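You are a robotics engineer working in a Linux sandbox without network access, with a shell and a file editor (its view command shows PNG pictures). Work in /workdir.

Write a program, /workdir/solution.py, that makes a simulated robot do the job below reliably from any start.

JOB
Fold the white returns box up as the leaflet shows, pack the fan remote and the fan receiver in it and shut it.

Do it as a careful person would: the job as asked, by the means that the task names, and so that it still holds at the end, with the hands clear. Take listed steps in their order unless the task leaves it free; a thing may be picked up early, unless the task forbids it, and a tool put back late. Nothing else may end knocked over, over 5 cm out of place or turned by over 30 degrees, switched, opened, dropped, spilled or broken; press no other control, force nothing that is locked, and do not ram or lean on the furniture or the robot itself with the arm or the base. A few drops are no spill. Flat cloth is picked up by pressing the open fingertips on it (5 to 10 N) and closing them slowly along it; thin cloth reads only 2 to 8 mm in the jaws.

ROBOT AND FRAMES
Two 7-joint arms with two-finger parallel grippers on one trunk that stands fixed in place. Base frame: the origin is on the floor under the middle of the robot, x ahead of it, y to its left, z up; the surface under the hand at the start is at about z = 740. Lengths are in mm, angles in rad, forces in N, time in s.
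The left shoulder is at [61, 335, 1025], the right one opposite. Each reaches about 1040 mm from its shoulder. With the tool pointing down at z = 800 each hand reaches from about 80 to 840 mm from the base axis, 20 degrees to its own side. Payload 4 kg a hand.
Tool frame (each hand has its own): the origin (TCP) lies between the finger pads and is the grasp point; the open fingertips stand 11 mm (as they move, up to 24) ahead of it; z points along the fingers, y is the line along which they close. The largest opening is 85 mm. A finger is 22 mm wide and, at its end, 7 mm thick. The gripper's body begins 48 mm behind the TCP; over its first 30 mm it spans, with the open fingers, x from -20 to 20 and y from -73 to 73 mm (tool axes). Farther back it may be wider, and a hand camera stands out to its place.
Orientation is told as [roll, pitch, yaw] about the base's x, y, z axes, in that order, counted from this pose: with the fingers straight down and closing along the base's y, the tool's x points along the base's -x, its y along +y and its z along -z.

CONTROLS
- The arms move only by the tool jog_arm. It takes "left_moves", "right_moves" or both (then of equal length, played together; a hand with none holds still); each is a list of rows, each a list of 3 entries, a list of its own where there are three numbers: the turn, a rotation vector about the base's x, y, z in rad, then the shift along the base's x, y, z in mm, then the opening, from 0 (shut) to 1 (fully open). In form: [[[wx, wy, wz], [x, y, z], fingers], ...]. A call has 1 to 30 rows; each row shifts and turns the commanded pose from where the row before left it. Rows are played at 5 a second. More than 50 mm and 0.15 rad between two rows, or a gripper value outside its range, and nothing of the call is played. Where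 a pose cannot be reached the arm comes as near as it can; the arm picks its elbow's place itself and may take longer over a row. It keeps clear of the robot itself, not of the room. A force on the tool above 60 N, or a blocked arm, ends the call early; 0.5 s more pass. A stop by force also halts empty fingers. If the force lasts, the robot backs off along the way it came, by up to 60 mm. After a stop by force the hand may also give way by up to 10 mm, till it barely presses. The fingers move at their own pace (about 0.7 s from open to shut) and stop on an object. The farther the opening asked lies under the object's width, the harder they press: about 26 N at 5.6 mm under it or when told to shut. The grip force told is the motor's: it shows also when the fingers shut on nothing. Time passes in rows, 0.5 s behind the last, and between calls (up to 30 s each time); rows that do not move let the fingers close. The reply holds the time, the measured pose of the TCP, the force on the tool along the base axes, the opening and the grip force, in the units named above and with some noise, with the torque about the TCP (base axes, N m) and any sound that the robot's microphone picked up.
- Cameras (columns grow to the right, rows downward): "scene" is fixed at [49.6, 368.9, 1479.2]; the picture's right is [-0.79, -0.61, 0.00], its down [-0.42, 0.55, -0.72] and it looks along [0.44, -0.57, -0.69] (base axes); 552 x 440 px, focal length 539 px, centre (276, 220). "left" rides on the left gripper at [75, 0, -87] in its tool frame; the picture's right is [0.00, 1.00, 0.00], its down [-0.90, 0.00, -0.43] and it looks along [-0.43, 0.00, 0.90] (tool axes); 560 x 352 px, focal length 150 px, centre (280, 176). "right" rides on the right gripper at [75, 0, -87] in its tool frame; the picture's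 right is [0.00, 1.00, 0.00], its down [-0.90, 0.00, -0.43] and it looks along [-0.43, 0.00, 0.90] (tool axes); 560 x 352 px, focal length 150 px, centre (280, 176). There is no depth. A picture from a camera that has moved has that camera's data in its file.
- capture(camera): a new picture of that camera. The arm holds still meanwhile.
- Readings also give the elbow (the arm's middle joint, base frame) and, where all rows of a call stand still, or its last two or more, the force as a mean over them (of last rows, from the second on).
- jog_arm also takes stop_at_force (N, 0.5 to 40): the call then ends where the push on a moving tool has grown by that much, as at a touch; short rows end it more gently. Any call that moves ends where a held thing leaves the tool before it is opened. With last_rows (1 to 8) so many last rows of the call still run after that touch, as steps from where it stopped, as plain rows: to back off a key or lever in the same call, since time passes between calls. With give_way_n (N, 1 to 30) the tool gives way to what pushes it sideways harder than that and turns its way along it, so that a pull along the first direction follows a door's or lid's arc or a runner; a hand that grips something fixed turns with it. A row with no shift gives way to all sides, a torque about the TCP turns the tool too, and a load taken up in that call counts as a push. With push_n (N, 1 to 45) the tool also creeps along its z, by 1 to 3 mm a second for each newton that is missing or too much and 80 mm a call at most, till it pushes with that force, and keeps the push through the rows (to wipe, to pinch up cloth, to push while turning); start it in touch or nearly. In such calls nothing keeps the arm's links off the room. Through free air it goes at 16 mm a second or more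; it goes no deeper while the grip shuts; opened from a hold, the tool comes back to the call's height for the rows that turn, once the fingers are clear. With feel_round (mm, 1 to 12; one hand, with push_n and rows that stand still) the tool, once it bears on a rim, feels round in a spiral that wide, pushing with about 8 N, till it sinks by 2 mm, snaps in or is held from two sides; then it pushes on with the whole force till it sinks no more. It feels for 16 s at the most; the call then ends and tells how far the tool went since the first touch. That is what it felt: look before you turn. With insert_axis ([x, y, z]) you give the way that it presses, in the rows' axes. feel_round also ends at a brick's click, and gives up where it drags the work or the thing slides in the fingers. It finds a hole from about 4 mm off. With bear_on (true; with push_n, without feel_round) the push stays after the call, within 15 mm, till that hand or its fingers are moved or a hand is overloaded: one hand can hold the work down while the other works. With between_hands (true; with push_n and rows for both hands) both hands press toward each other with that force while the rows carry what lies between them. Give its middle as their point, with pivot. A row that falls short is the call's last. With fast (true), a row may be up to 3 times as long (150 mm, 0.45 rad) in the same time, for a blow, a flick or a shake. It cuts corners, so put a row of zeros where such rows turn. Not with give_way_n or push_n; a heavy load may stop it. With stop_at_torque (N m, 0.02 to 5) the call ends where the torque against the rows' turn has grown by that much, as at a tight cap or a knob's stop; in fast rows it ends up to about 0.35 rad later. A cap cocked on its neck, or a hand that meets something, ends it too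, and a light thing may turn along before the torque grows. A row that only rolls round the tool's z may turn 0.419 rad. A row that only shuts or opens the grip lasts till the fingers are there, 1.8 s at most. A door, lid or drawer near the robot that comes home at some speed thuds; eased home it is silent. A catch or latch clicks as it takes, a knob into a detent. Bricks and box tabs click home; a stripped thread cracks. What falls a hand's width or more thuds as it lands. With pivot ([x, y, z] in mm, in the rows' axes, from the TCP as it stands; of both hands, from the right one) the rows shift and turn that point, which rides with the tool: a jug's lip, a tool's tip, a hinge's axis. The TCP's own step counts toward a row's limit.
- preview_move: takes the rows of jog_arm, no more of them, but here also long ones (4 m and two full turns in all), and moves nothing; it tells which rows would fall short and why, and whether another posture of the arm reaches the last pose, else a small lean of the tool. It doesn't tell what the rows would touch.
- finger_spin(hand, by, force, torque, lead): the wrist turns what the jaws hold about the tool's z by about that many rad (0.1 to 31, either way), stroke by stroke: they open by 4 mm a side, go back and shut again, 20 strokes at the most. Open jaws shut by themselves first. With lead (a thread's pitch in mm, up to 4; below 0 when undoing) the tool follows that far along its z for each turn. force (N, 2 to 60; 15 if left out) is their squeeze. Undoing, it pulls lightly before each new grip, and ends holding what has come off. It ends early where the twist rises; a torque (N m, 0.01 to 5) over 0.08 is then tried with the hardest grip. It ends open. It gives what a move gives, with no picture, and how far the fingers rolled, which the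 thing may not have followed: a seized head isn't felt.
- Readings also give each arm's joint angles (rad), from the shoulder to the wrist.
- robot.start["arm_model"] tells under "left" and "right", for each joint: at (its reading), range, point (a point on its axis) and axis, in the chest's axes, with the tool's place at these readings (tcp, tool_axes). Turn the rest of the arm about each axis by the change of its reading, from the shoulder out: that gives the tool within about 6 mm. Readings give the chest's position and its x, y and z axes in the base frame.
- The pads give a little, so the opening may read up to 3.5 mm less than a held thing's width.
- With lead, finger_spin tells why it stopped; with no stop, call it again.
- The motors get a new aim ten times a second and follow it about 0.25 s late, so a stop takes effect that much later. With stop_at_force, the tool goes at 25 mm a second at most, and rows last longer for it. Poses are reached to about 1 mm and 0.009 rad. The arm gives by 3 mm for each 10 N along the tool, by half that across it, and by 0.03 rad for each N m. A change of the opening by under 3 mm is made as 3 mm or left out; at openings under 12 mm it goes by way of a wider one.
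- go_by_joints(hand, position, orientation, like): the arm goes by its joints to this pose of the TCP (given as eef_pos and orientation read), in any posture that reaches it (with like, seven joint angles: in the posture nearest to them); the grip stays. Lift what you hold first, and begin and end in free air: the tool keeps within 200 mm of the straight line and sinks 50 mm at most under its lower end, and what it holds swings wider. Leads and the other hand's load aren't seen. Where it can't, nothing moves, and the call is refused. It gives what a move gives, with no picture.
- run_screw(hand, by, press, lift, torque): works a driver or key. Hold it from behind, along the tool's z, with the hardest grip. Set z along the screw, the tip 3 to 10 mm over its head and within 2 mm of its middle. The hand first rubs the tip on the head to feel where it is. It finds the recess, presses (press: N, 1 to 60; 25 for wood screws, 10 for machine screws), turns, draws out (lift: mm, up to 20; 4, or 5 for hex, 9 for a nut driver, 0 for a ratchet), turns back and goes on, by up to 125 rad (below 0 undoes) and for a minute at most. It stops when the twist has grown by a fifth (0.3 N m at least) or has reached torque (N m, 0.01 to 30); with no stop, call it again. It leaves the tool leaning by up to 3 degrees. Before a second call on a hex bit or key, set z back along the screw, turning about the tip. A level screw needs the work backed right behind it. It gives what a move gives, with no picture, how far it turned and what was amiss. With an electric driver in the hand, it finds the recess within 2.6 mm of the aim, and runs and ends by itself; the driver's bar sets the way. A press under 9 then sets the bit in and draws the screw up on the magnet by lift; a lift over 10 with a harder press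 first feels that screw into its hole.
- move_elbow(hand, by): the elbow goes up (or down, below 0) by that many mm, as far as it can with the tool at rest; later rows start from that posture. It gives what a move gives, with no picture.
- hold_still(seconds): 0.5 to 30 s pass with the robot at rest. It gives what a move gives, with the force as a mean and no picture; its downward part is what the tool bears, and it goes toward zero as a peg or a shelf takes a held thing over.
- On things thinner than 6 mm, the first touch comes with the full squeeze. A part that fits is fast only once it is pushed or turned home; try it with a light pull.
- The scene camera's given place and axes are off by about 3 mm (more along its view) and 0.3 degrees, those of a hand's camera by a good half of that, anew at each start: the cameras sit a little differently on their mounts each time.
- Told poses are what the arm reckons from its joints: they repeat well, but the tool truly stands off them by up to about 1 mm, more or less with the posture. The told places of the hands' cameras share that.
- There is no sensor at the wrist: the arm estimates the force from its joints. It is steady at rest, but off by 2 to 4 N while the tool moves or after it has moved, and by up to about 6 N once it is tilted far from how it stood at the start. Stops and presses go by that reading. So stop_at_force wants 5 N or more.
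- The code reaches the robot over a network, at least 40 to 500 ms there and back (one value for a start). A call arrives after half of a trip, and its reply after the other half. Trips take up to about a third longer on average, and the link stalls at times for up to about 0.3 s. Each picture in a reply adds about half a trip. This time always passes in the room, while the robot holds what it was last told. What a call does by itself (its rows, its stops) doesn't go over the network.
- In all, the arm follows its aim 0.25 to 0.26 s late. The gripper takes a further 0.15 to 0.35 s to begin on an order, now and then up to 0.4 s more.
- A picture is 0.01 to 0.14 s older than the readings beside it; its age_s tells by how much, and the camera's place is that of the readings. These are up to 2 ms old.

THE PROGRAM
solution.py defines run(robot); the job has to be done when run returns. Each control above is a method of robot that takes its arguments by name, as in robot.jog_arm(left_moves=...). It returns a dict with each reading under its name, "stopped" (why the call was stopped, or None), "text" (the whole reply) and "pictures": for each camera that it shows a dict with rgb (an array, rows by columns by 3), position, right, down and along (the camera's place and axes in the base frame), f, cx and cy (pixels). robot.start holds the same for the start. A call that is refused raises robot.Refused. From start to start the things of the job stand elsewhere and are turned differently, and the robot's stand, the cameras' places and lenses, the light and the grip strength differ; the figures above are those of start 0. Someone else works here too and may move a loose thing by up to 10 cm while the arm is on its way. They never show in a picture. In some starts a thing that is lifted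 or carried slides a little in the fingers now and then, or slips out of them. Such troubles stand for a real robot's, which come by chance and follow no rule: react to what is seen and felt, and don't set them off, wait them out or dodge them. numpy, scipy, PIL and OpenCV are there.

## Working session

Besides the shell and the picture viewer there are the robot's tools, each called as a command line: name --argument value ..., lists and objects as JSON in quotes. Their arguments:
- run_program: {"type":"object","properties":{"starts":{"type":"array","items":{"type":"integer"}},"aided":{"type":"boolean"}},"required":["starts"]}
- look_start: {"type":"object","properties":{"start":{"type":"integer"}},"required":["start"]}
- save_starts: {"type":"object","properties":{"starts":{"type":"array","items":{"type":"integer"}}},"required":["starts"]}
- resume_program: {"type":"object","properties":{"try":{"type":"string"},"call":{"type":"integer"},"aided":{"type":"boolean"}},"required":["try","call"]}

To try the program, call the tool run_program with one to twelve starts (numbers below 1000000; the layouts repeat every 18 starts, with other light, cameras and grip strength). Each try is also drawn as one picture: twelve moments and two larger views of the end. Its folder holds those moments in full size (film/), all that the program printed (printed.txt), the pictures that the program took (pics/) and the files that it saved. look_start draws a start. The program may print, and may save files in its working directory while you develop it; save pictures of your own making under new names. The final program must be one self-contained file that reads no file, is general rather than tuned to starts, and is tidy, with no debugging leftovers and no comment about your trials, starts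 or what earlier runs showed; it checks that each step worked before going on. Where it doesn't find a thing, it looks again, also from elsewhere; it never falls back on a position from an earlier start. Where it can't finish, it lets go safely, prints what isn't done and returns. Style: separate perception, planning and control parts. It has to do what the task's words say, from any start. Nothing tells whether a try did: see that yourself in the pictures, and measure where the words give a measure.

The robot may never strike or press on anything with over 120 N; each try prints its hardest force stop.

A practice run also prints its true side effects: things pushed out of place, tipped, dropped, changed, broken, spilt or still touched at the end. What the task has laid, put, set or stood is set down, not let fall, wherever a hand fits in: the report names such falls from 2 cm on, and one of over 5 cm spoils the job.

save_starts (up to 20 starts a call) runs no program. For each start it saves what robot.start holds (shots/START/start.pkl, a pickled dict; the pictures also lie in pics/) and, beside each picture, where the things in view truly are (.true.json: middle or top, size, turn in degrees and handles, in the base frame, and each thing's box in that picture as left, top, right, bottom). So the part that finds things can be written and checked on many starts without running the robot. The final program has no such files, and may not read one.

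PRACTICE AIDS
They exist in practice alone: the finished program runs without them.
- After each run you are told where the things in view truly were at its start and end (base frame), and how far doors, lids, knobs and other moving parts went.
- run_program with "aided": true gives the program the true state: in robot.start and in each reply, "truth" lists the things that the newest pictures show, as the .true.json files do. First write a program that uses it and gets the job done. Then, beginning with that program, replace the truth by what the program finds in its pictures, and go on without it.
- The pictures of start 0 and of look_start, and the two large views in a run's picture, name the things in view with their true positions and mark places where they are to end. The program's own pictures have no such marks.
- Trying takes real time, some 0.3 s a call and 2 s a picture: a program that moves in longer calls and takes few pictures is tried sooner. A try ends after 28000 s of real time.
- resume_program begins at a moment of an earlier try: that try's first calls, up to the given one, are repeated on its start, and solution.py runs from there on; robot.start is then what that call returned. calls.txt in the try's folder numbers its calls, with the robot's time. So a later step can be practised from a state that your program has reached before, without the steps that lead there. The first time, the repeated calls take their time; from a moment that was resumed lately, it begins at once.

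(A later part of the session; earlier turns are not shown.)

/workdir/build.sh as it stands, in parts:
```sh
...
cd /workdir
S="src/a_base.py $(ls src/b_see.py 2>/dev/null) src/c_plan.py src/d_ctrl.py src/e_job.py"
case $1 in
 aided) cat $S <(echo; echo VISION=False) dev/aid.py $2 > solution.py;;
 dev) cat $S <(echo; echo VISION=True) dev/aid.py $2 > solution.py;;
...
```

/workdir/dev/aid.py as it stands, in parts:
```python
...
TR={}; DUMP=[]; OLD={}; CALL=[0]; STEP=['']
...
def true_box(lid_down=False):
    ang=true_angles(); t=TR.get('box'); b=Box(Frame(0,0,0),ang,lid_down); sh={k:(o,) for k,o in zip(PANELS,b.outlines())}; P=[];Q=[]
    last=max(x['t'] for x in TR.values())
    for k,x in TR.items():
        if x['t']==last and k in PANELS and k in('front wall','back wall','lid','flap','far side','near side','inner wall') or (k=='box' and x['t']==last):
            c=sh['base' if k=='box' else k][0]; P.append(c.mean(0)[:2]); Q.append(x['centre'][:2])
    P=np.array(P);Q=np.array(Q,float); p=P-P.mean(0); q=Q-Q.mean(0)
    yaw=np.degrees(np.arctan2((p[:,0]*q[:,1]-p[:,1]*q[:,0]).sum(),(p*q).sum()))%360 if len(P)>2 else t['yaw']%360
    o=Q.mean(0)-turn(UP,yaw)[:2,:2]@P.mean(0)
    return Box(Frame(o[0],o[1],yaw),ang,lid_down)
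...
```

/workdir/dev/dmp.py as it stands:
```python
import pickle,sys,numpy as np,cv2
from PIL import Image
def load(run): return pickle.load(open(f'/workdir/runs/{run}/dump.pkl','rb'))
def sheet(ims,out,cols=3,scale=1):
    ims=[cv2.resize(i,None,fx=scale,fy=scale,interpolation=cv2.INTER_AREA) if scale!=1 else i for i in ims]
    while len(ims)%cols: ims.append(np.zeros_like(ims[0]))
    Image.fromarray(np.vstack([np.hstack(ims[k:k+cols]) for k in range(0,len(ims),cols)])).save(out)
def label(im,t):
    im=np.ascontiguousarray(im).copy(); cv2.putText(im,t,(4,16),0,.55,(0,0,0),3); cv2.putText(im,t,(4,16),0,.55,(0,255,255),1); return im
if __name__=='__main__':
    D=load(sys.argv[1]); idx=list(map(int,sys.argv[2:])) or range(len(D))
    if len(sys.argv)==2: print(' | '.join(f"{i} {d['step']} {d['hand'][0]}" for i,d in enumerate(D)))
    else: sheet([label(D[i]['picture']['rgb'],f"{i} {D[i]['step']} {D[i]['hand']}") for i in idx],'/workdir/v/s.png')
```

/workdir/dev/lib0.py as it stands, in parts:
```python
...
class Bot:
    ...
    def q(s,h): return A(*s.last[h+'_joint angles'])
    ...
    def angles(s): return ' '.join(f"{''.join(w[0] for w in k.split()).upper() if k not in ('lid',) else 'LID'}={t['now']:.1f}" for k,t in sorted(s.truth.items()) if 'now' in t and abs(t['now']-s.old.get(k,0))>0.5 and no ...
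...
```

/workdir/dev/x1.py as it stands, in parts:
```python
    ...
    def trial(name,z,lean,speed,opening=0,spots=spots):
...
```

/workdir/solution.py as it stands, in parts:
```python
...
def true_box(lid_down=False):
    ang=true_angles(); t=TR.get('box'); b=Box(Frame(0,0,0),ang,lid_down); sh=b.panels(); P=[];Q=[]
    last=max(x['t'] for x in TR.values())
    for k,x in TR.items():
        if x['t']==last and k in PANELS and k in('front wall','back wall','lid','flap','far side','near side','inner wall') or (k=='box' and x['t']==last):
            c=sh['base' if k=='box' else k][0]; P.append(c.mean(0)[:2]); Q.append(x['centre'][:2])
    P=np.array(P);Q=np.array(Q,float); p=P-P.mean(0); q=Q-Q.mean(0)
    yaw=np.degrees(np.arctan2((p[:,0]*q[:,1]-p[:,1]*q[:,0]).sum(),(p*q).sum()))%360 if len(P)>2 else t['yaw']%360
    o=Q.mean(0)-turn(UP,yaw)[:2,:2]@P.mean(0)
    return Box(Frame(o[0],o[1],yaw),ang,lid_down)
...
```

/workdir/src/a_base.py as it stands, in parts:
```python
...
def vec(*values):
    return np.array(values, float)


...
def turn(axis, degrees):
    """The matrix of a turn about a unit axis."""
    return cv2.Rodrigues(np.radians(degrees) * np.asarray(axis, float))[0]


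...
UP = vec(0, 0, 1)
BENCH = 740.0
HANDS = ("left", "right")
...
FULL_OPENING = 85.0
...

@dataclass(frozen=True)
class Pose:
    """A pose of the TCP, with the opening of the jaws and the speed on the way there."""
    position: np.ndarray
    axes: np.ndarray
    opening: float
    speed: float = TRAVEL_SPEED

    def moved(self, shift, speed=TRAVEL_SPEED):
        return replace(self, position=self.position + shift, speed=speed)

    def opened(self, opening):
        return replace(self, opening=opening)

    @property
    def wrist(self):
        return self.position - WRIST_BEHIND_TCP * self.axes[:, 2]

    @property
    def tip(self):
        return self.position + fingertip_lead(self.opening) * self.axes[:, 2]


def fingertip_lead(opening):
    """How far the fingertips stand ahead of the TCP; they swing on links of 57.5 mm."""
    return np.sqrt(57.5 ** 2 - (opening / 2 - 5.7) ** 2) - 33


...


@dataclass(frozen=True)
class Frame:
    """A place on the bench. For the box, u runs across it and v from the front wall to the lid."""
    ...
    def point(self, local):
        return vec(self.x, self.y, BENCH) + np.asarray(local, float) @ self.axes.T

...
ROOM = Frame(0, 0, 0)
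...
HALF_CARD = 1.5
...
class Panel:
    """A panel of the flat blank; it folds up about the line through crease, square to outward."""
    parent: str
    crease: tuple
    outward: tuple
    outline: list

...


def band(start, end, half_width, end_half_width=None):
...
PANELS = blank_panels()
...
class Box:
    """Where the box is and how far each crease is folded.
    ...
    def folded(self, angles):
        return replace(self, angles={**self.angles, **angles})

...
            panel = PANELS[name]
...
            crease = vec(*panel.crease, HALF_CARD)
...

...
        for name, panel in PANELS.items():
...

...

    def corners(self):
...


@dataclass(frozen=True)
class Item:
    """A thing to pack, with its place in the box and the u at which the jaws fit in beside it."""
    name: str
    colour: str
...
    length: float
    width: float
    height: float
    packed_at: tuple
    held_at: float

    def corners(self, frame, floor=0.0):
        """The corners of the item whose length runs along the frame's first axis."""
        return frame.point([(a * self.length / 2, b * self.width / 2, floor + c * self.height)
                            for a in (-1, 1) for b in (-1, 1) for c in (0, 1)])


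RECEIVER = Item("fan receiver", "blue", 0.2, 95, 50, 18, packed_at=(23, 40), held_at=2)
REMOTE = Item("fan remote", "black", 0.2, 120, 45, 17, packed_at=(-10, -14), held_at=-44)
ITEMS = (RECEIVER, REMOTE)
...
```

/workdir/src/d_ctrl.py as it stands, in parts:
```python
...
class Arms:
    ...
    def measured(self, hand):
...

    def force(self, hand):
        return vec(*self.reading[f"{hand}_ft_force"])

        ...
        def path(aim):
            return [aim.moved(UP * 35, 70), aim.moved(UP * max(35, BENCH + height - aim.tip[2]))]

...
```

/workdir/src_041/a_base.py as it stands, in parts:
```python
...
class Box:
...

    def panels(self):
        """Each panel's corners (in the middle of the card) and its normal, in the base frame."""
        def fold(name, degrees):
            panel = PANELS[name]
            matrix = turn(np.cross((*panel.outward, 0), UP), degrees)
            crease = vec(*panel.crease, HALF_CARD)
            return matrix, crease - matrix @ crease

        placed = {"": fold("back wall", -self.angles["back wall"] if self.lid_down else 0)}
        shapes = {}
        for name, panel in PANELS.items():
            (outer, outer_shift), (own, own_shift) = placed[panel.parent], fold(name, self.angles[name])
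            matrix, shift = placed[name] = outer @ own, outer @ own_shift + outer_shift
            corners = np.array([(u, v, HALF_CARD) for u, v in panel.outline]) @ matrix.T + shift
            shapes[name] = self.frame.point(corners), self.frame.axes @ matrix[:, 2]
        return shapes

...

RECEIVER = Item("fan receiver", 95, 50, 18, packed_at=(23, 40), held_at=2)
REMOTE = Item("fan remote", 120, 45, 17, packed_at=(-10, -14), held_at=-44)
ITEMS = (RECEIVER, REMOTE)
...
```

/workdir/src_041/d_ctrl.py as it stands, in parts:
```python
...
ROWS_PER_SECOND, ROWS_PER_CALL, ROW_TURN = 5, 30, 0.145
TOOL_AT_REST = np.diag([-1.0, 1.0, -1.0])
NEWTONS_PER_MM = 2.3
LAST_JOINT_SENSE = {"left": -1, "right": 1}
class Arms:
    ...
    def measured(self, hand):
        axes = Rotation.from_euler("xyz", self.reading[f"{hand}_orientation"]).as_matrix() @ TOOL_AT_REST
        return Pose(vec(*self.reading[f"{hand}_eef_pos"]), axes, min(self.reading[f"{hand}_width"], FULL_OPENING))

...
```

View /workdir/v/s.png

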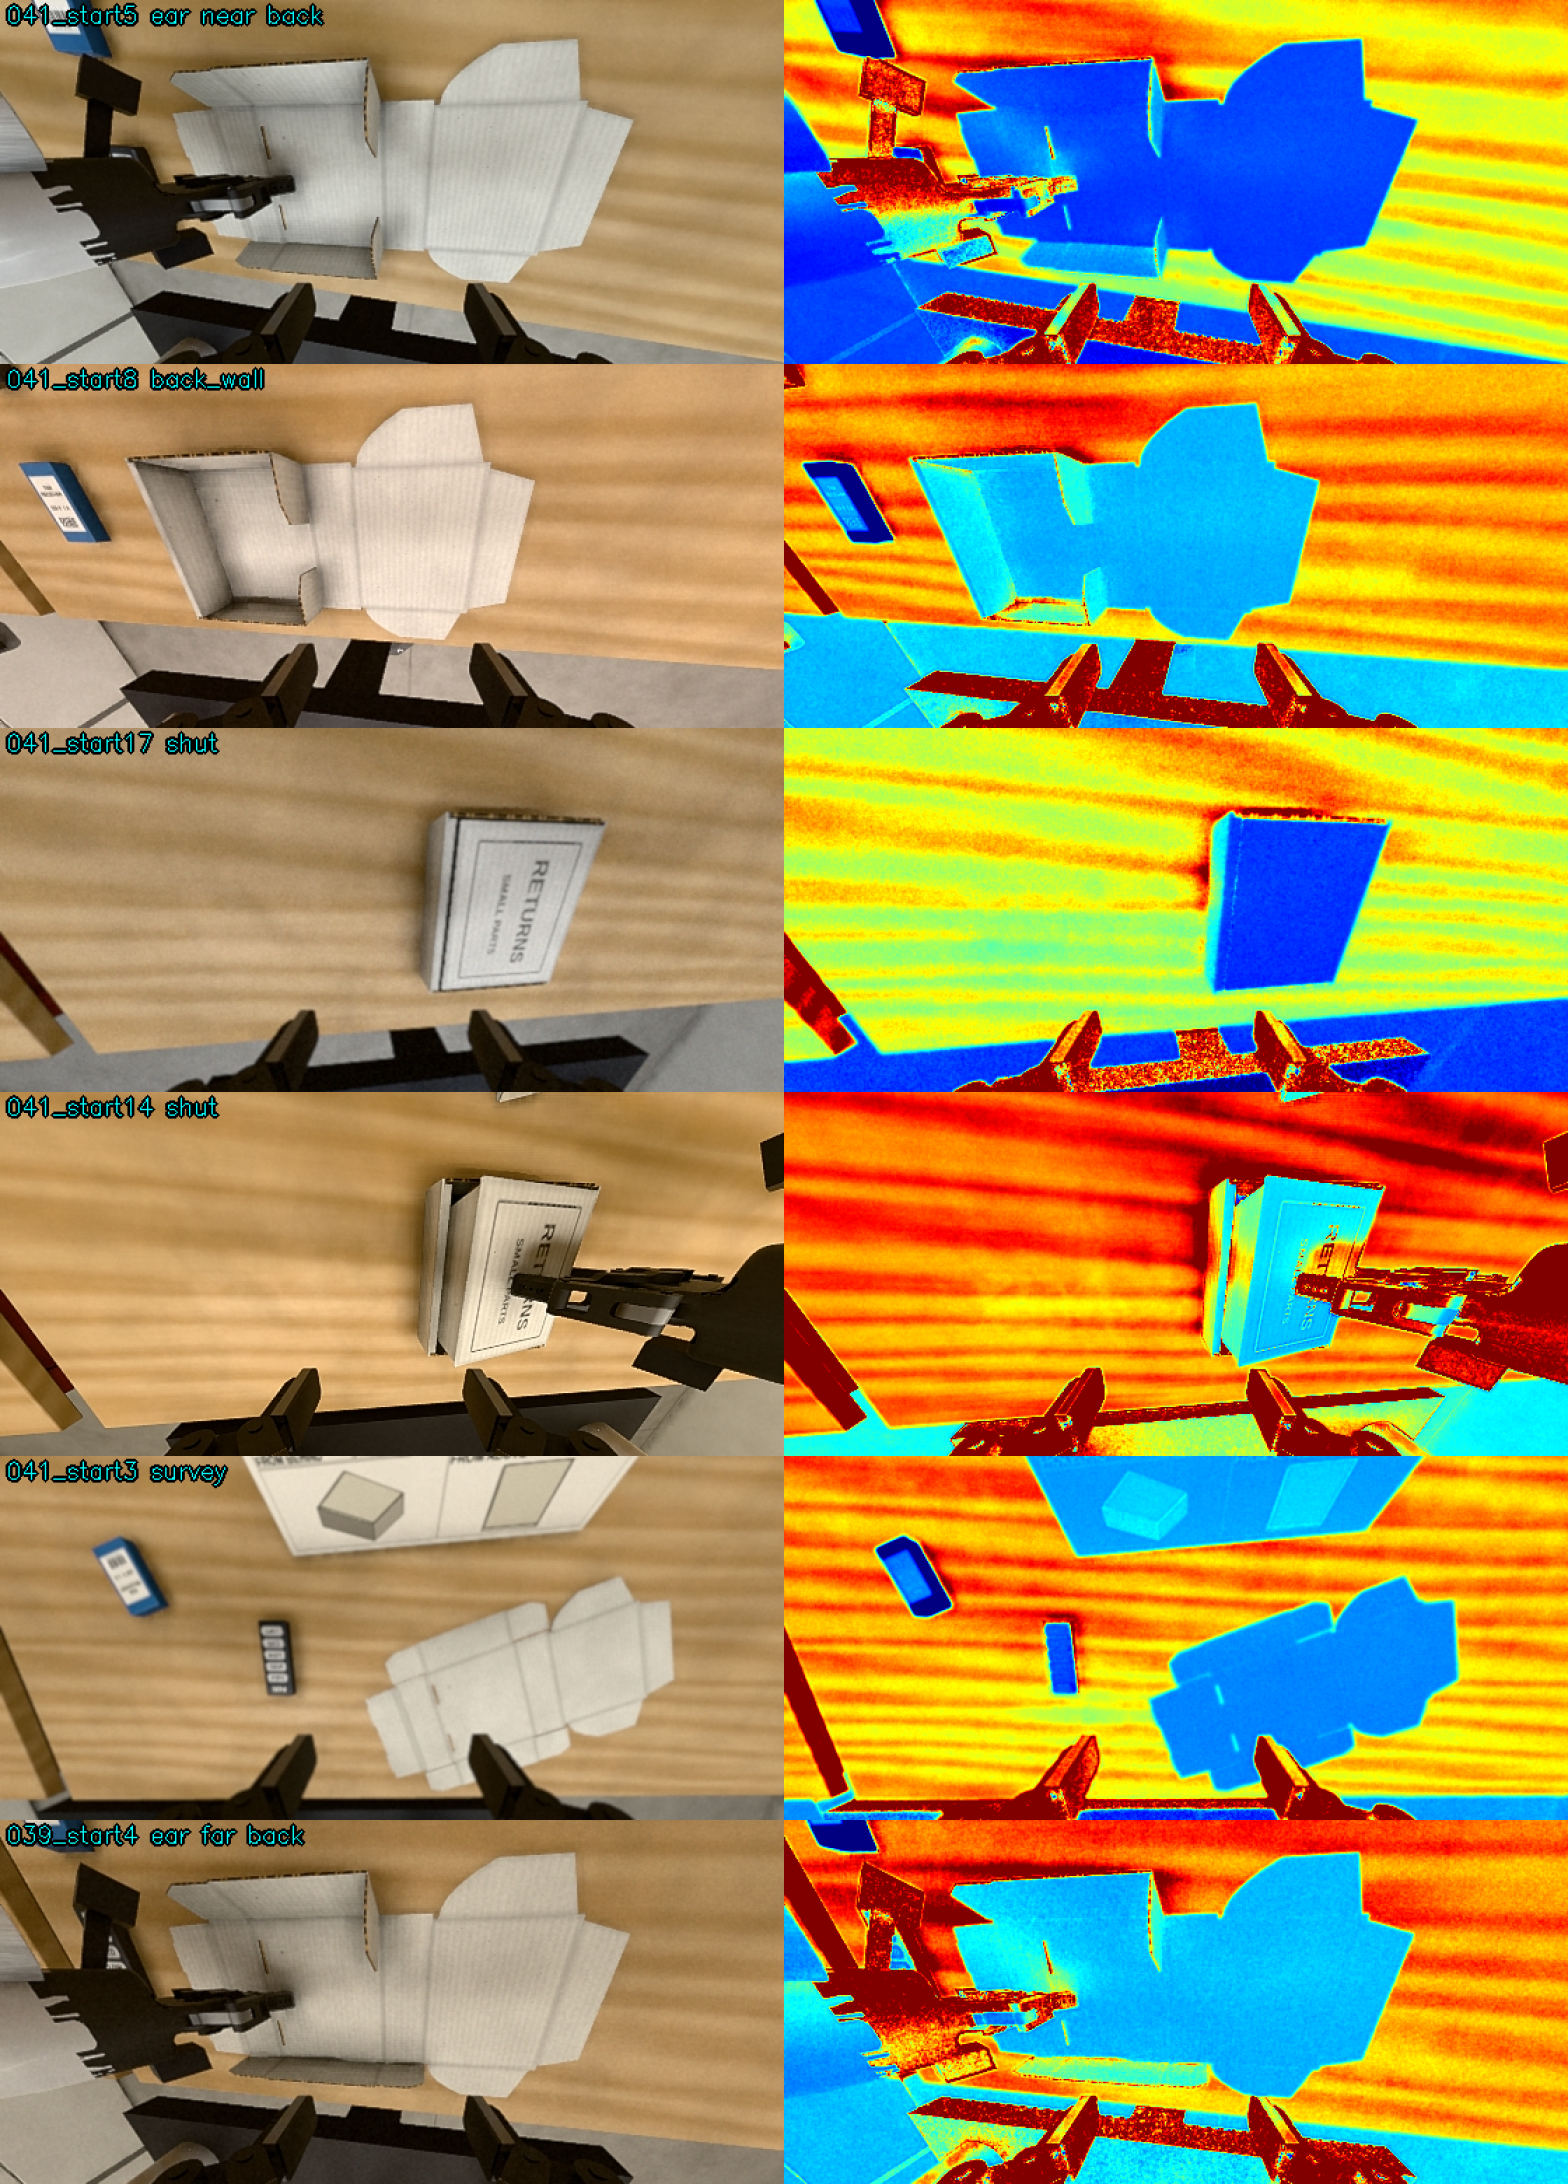

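```bash
cd /workdir; python3 - <<'E'
p='src/a_base.py'; s=open(p).read()
old=s[s.index('    def panels(self):'):s.index('@dataclass(frozen=True)\nclass Item')]
new='''    def placements(self):
        """For each panel, the turn and the shift that take it from the flat blank to the base frame."""
        def fold(outer, name, degrees):
            panel = PANELS[name]
            matrix = turn((panel.outward[1], -panel.outward[0], 0), degrees)
            crease = vec(*panel.crease, HALF_CARD)
            return outer[0] @ matrix, outer[0] @ (crease - matrix @ crease) + outer[1]

        lying = self.frame.axes, self.frame.point((0, 0, 0))
        placed = {"": fold(lying, "back wall", -self.angles["back wall"] if self.lid_down else 0)}
        for name, panel in PANELS.items():
            placed[name] = fold(placed[panel.parent], name, self.angles[name])
        return {name: placed[name] for name in PANELS}

    def outlines(self, z=HALF_CARD):
        """The corners of each panel in the base frame, at a depth z in the card."""
        return [np.array([(u, v, z) for u, v in PANELS[name].outline]) @ matrix.T + shift
                for name, (matrix, shift) in self.placements().items()]

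    def corners(self):
        return np.vstack(self.outlines())


'''
s=s.replace(old,new)
s=s.replace('''    outline: list

''','''    outline: list

    def borders(self):
        """The start, the end and the outward normal of each stretch of the outline."""
        starts = np.array(self.outline, float)
        ends = np.roll(starts, -1, axis=0)
        normals = (ends - starts)[:, ::-1] * (1, -1) / np.linalg.norm(ends - starts, axis=1)[:, None]
        return starts, ends, normals * np.sign((starts[0] - starts.mean(0)) @ normals[0])

''')
s=s.replace('''@dataclass(frozen=True)
class Frame:''','''def pose_in(reading, hand):
    """The pose of a hand as a reply of the robot tells it."""
    axes = Rotation.from_euler("xyz", reading[f"{hand}_orientation"]).as_matrix() @ np.diag([-1.0, 1.0, -1.0])
    return Pose(vec(*reading[f"{hand}_eef_pos"]), axes, min(reading[f"{hand}_width"], FULL_OPENING))


@dataclass(frozen=True)
class Frame:''')
open(p,'w').write(s)
p='src/d_ctrl.py'; s=open(p).read()
old=s[s.index('        axes = Rotation.from_euler("xyz", self.reading'):s.index('    def force(self')]
s=s.replace(old,'        return pose_in(self.reading, hand)\n\n').replace('TOOL_AT_REST = np.diag([-1.0, 1.0, -1.0])\n','')
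open(p,'w').write(s)
p='dev/aid.py'; s=open(p).read()
s=s.replace("sh=b.panels();","sh={k:(o,) for k,o in zip(PANELS,b.outlines())};")
open(p,'w').write(s)
E
sed -i 's/M.TOOL_AT_REST/np.diag([-1.,1,-1])/g' dev/mock.py
cat > src/b_see.py <<'E'
# ======================================================================================
# Perception
# ======================================================================================

MAP_CORNER, MAP_SIZE = (140, -820), (780, 1300)
FINE = 3
GOOD_MATCH = 0.5


def cuboid(xs, ys, zs):
    return np.array([(x, y, z) for x in xs for y in ys for z in zs], float)


def ramp(values, zero, one):
    return np.clip((values - zero) / (one - zero), 0, 1)


def disc(diameter):
    return cv2.getStructuringElement(cv2.MORPH_ELLIPSE, (diameter, diameter))


def fill(canvas, points, value):
    """Fills the convex hull of some points, given in pixels."""
    cv2.fillConvexPoly(canvas, cv2.convexHull(np.int32(np.round(points * 16))), value, shift=4)


def hand_parts(opening):
    """Convex bodies that hold a gripper, its camera and the arm behind them, in tool axes."""
    fingers = [np.vstack([cuboid((-13, 13), side * (opening / 2 + vec(-2, 10)), (fingertip_lead(opening) + 2, -15)),
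                          cuboid((-22, 22), side * vec(8, 50 + 0.3 * opening), (-48,))]) for side in (-1, 1)]
    body = [cuboid((-32, 32), (-70, 70), (-42, -80)), cuboid((20, 104), (-26, 26), (-62, -112))]
    return fingers + body + [cuboid((-50, 50), (-50, 50), (-z, -z - 40)) for z in range(80, 340, 40)]


class View:
    """A picture of a hand's camera, with maps from 0 to 1 of what each pixel looks like."""

    def __init__(self, picture, reading):
        self.position = vec(*picture["position"])
        self.axes = np.column_stack([picture["right"], picture["down"], picture["along"]])
        self.focal, self.centre = picture["f"], vec(picture["cx"], picture["cy"]) - 0.5
        rgb = np.float32(picture["rgb"])
        self.seen = self.clear_of_robot(rgb.shape[:2], reading)

        light = rgb.mean(axis=2)
        warmth = (rgb[..., 0] - rgb[..., 2]) / (light + 60)
        usable = warmth[(self.seen > 0) & (light > 0.5 * np.median(light[self.seen > 0]))]
        wood = np.percentile(usable, 70)
        white = np.median(np.append(usable[usable < wood - 0.2], wood - 0.33))
        warmth = (warmth - white) / (wood - white)
        bench_light = np.median(light[(self.seen > 0) & (warmth > 0.7)])
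        thin_lines = 1 - light / (cv2.morphologyEx(light, cv2.MORPH_CLOSE, disc(7)) + 1)

        self.not_wood = ramp(warmth, 0.72, 0.22)
        self.card = self.not_wood * ramp(thin_lines, 0.5, 0.12) * ramp(light / bench_light, 0.2, 0.35)
        self.blue = ramp(warmth, -0.15, -0.6)
        self.black = ramp(light / bench_light, 0.8, 0.4) * self.not_wood * ramp(warmth, -0.9, -0.55)

    def clear_of_robot(self, shape, reading):
        seen = np.ones(shape, np.float32)
        for hand in HANDS:
            pose = pose_in(reading, hand)
            for part in hand_parts(pose.opening):
                corners = pose.position + part @ pose.axes.T
                if ((corners - self.position) @ self.axes[:, 2]).min() > 15:
                    fill(seen, self.project(corners), 0)
        seen[round(0.7 * shape[0]):] = 0
        return seen

    def project(self, points):
        local = (points - self.position) @ self.axes
        return np.clip(self.focal * local[..., :2] / np.maximum(local[..., 2:], 1), -2000, 2000) + self.centre

    def from_above(self, image, height, step):
        """A map of the picture laid out on a level plane; rows run along x and columns along y."""
        x, y = np.meshgrid(*(np.arange(0, size, step) + corner for corner, size in zip(MAP_CORNER, MAP_SIZE)),
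                           indexing="ij")
        pixels = np.float32(self.project(np.dstack([x, y, np.full(x.shape, BENCH + height)])))
        return cv2.remap(np.float32(image), pixels, None, cv2.INTER_LINEAR)


def bench_map(views, kind, height, step):
    """From above: 1 where the views show this kind of surface, -1 where not, 0 where they can't tell."""
    votes = sum(view.from_above((2 * getattr(view, kind) - 1) * view.seen, height, step) for view in views)
    return votes / np.maximum(sum(view.from_above(view.seen, height, step) for view in views), 1)


def map_pixels(points, step):
    return (points[:, :2] - MAP_CORNER)[:, ::-1] / step


def search(votes, step, shapes, rim, yaws, allowed=None):
    """The frame in which shapes best match a map, with the contrast across their outline there."""
    radius = int((np.linalg.norm(np.vstack(shapes)[:, :2], axis=1).max() + 2 * rim) / step) + 1
    best = -1.0, None
    for yaw in yaws:
        inside = np.zeros((2 * radius + 1,) * 2, np.float32)
        for shape in shapes:
            fill(inside, (shape @ turn(UP, yaw).T)[:, 1::-1] / step + radius, 1)
        width = disc(2 * round(rim / step) + 1)
        inner, outer = inside - cv2.erode(inside, width), cv2.dilate(inside, width, iterations=2) - inside
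        scores = cv2.filter2D(votes, -1, inner / inner.sum() - outer / outer.sum(), borderType=cv2.BORDER_CONSTANT) / 2
        _, score, _, (column, row) = cv2.minMaxLoc(scores, allowed)
        if score > best[0]:
            best = score, Frame(MAP_CORNER[0] + row * step, MAP_CORNER[1] + column * step, yaw)
    return best


class Comparison:
    """Compares drawings of a model with a map of a view, by their edges, in a window round some points."""

    def __init__(self, view, image, points, margin):
        pixels = view.project(points)
        size = np.array(image.shape[::-1])
        self.corner = np.clip(pixels.min(0) - margin, 0, size - 8).astype(int)
        end = np.clip(pixels.max(0) + margin, self.corner + 8, size).astype(int)
        window = np.s_[self.corner[1]:end[1], self.corner[0]:end[0]]
        self.view, self.image, self.seen = view, np.float32(image[window]), view.seen[window]

    def drawing(self, shapes):
        """The picture of convex shapes, each given with its value and painted over the earlier ones."""
        canvas = np.zeros(np.multiply(self.image.shape, FINE), np.uint8)
        for corners, value in shapes:
            fill(canvas, (self.view.project(corners) - self.corner + 0.5) * FINE - 0.5, 255 * value)
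        return cv2.resize(canvas, self.image.shape[::-1], interpolation=cv2.INTER_AREA) / np.float32(255)

    def edges(self, image, blur):
        image = cv2.GaussianBlur(image * self.seen, (0, 0), blur)
        return ((image - cv2.GaussianBlur(image, (0, 0), 2 * blur)) * self.seen).ravel()

    def misfit(self, shapes, blur):
        return self.edges(self.drawing(shapes) - self.image, blur)

    def match(self, shapes):
        """The share of the drawing's edges that the picture bears out."""
        expected = self.edges(self.drawing(shapes) - 0.5, 1.2)
        return expected @ self.edges(self.image - 0.5, 1.2) / (expected @ expected + 1)


def settle(misfit, values, steps, blurs):
    """Adjusts values till the misfit is least, from coarse to fine; steps are worth about a pixel each."""
    values = np.array(values, float)
    for blur in blurs:
        residual = misfit(values, blur)
        for _ in range(5):
            slopes = np.array([misfit(values + step / 2, blur) - misfit(values - step / 2, blur) for step in np.diag(steps)])
            change = -np.linalg.solve(slopes @ slopes.T + 0.02 / blur ** 3 * np.eye(len(steps)), slopes @ residual)
            change *= min(1, 2 * blur / (np.abs(change).max() + 1e-6))
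            trials = [(misfit(values + gain * change * steps, blur), gain) for gain in (1, 2.2)]
            better, gain = min(trials, key=lambda trial: trial[0] @ trial[0])
            if better @ better >= residual @ residual:
                break
            values, residual = values + gain * change * steps, better
            if gain * np.abs(change).max() < 0.1 * blur:
                break
    return values


# ---------------------------------------------------------------- the box

BORDERS = {name: panel.borders() for name, panel in PANELS.items()}


def lie_on_panel(name, points):
    starts, _, normals = BORDERS[name]
    return (points[:, :2] @ normals.T < (starts * normals).sum(axis=1)).all(axis=1)


def cut_edges(name):
    """The corners and the normals of short pieces of a panel's brown cut edges, in the flat blank."""
    pieces, directions = [], []
    for start, end, normal in zip(*BORDERS[name]):
        stations = np.linspace(start, end, int(np.linalg.norm(end - start) // 18) + 2)
        for ends in zip(stations, stations[1:]):
            beyond = np.mean(ends, axis=0)[None] + 0.8 * normal
            if not any(lie_on_panel(other, beyond)[0] for other in PANELS):
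                pieces.append([(*point, z) for point in ends for z in (0, 2 * HALF_CARD)])
                directions.append((*normal, 0))
    return np.reshape(pieces, (-1, 4, 3)), np.reshape(directions, (-1, 3))


CUT_EDGES = {name: cut_edges(name) for name in PANELS}


def box_shapes(box, eye):
    """What a camera at eye sees of the box: white panels, and the cut edges that face it unhidden."""
    placed = box.placements()
    pieces = np.vstack([CUT_EDGES[name][0] @ matrix.T + shift for name, (matrix, shift) in placed.items()])
    normals = np.vstack([CUT_EDGES[name][1] @ matrix.T for name, (matrix, _) in placed.items()])
    sights = pieces.mean(axis=1) + normals - eye
    visible = (sights * normals).sum(axis=1) < 0
    for name, (matrix, shift) in placed.items():
        origin, rays = (eye - shift) @ matrix, sights @ matrix
        way = (HALF_CARD - origin[2]) / (rays[:, 2] + 1e-9)
        visible &= ~((0 < way) & (way < 0.99) & lie_on_panel(name, origin + way[:, None] * rays))
    slabs = map(np.vstack, zip(box.outlines(0), box.outlines(2 * HALF_CARD)))
    return [(slab, 1) for slab in slabs] + [(piece, 0) for piece in pieces[visible]]


def fit_box(view, guesses, creases):
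    """The box that best explains a view, with how well it matches.

    The fit starts from each guess. It adjusts the box's place and the named creases.
    """
    comparison = Comparison(view, view.card, np.vstack([box.corners() for box in guesses]), 45)

    def cost(box):
        return np.square(comparison.misfit(box_shapes(box, view.position), 1.5)).sum()

    def refined(box, names, blurs):
        def changed(values):
            return replace(box, frame=Frame(*values[:3])).folded(dict(zip(names, values[3:])))

        return changed(settle(lambda values, blur: comparison.misfit(box_shapes(changed(values), view.position), blur),
                              [box.frame.x, box.frame.y, box.frame.yaw, *(box.angles[name] for name in names)],
                              [2, 2, 0.7] + [2.5] * len(names), blurs))

    box = min((refined(refined(guess, [], (5, 2.5)), creases, (2.5, 1.5)) for guess in guesses), key=cost)
    for name in creases:
        rival = min((box.folded({name: angle}) for angle in range(0, 121, 6)), key=cost)
        box = min(box, rival, key=cost)
    box = refined(box, creases, (1.5, 1))
    return box, comparison.match(box_shapes(box, view.position))


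def find_box(views, shape):
    """Searches the whole bench for a box that is folded like shape. Returns None if there is none."""
    outlines = replace(shape, frame=ROOM).outlines()
    _, frame = search(bench_map(views, "card", HALF_CARD, 5), 5, outlines, 12, range(0, 360, 5))
    nearest = min(views, key=lambda view: np.linalg.norm(view.position - frame.point((0, 60, 0))))
    box, match = fit_box(nearest, [replace(shape, frame=frame)], [])
    return box if match > GOOD_MATCH else None


# ---------------------------------------------------------------- the items and the leaflet

def find_item(views, item, floor=0.0, near=None):
    """The place of an item that lies at this height, or None. With near, only that part is searched."""
    step = 2.5
    votes = bench_map(views, item.colour, floor + item.height - 3, step)
    allowed = np.zeros(votes.shape, np.uint8)
    area = cuboid((230, 830), (-450, 420), (0,)) if near is None else near.point(cuboid((-150, 150), (-150, 150), (0,)))
    fill(allowed, map_pixels(area, step), 1)
    score, place = search(votes, step, [item.corners(ROOM)], 6, range(0, 180, 6), allowed)
    if score < item.contrast:
        return None
    view = min(views, key=lambda view: np.linalg.norm(view.position - place.point((0, 0, 0))))
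    around = np.zeros(view.seen.shape, np.float32)
    fill(around, view.project(item.corners(place, floor)), 1)
    coloured = cv2.findNonZero(np.uint8(getattr(view, item.colour) * cv2.dilate(around, disc(7)) > 0.4))
    if coloured is None:
        return None
    fill(around, coloured[:, 0], 1)
    comparison = Comparison(view, view.not_wood * cv2.dilate(around, disc(5)), item.corners(place, floor), 14)
    return Frame(*settle(lambda values, blur: comparison.misfit([(item.corners(Frame(*values), floor), 1)], blur),
                         [place.x, place.y, place.yaw], [1.5, 1.5, 2], (2, 1)))


def leaflet_foot(views, box):
    """How far ahead the standing leaflet begins; the map's end if it is not in the way of the hands."""
    step = 5
    pale = np.uint8(bench_map(views, "not_wood", 0, step) > 0)
    blank = np.zeros_like(pale)
    for outline in box.outlines():
        fill(blank, map_pixels(outline, step), 1)
    area = np.zeros_like(pale)
    fill(area, map_pixels(cuboid((500, 900), (-480, 200), (0,)), step), 1)
    large = cv2.morphologyEx(pale & area & ~cv2.dilate(blank, disc(5)), cv2.MORPH_OPEN, disc(17))
    rows = np.flatnonzero((cv2.dilate(large, disc(9)) & pale & area & ~cv2.dilate(blank, disc(5))).any(axis=1))
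    return MAP_CORNER[0] + (rows[0] * step if len(rows) else MAP_SIZE[0])


E
python3 - <<'E'
p='/workdir/src/a_base.py'; s=open(p).read()
s=s.replace('''    name: str
    length: float''','''    name: str
    colour: str
    contrast: float
    length: float''').replace('Item("fan receiver", 95','Item("fan receiver", "blue", 0.2, 95').replace('Item("fan remote", 120','Item("fan remote", "black", 0.2, 120')
open(p,'w').write(s)
E
cat > dev/ev.py <<'E'
import sys,types,time,pickle,numpy as np,cv2
sys.path.insert(0,'/workdir/dev')
from dmp import *
def mod():
    M=types.ModuleType('m'); sys.modules['m']=M
    exec(compile(''.join(open(f'/workdir/src/{n}.py').read() for n in('a_base','b_see','c_plan')),'sol','exec'),M.__dict__); return M
M=mod()
def true_box(TR,lid_down=False):
    ang={k:(TR[k]['now'] if k in TR and 'now' in TR[k] else 0.) for k in M.PANELS}
    sh=dict(zip(M.PANELS,M.Box(M.ROOM,ang,lid_down).outlines())); P=[];Q=[]; last=max(x['t'] for x in TR.values())
    for k,x in TR.items():
        if x['t']==last and k in('front wall','back wall','lid','flap','far side','near side','inner wall','wall top','box'):
            P.append(sh['base' if k=='box' else k].mean(0)[:2]); Q.append(x['centre'][:2])
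    if len(P)<3: return None
    P=np.array(P);Q=np.array(Q,float); p=P-P.mean(0); q=Q-Q.mean(0)
    yaw=np.degrees(np.arctan2((p[:,0]*q[:,1]-p[:,1]*q[:,0]).sum(),(p*q).sum()))%360
    o=Q.mean(0)-M.turn(M.UP,yaw)[:2,:2]@P.mean(0)
    return M.Box(M.Frame(o[0],o[1],yaw),ang,lid_down)
def view(d): return M.View(d['picture'],d['reading'])
def short(k): return ''.join(w[0] for w in k.split()).upper() if k not in('lid','flap','front wall') else {'front wall':'FRONT'}.get(k,k.upper())
def overlay(d,v,box):
    c=M.Comparison(v,v.card,v.position+v.axes[:,2]*np.array([[100.],[101]]),999)
    r=c.drawing(M.box_shapes(box,v.position))
    im=np.dstack([v.card,r,r])*255*(0.35+0.65*v.seen[...,None])
    return np.uint8(im)[:250]
E
cat > dev/v2.py <<'E'
from ev import *
ims=[]
for run,i in (('041_start5',13),('041_start8',27),('041_start17',-1),('041_start14',-2),('041_start3',1),('041_start6',29)):
    d=load(run)[i]; v=view(d); b=true_box(d['truth'],d['box'] and d['box'][2] or False)
    t=time.time(); s=M.box_shapes(b,v.position); print(time.time()-t,len(s))
    ims+=[label(d['picture']['rgb'][:250],run+' '+d['step']),overlay(d,v,b)]
sheet(ims,'/workdir/v/s.png',2,1.4)
E
cd dev; python3 v2.py
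```

```text
0.001336812973022461 55
0.0013093948364257812 50
0.0013093948364257812 45
0.0012929439544677734 37
0.0012638568878173828 60
0.0012922286987304688 83
```

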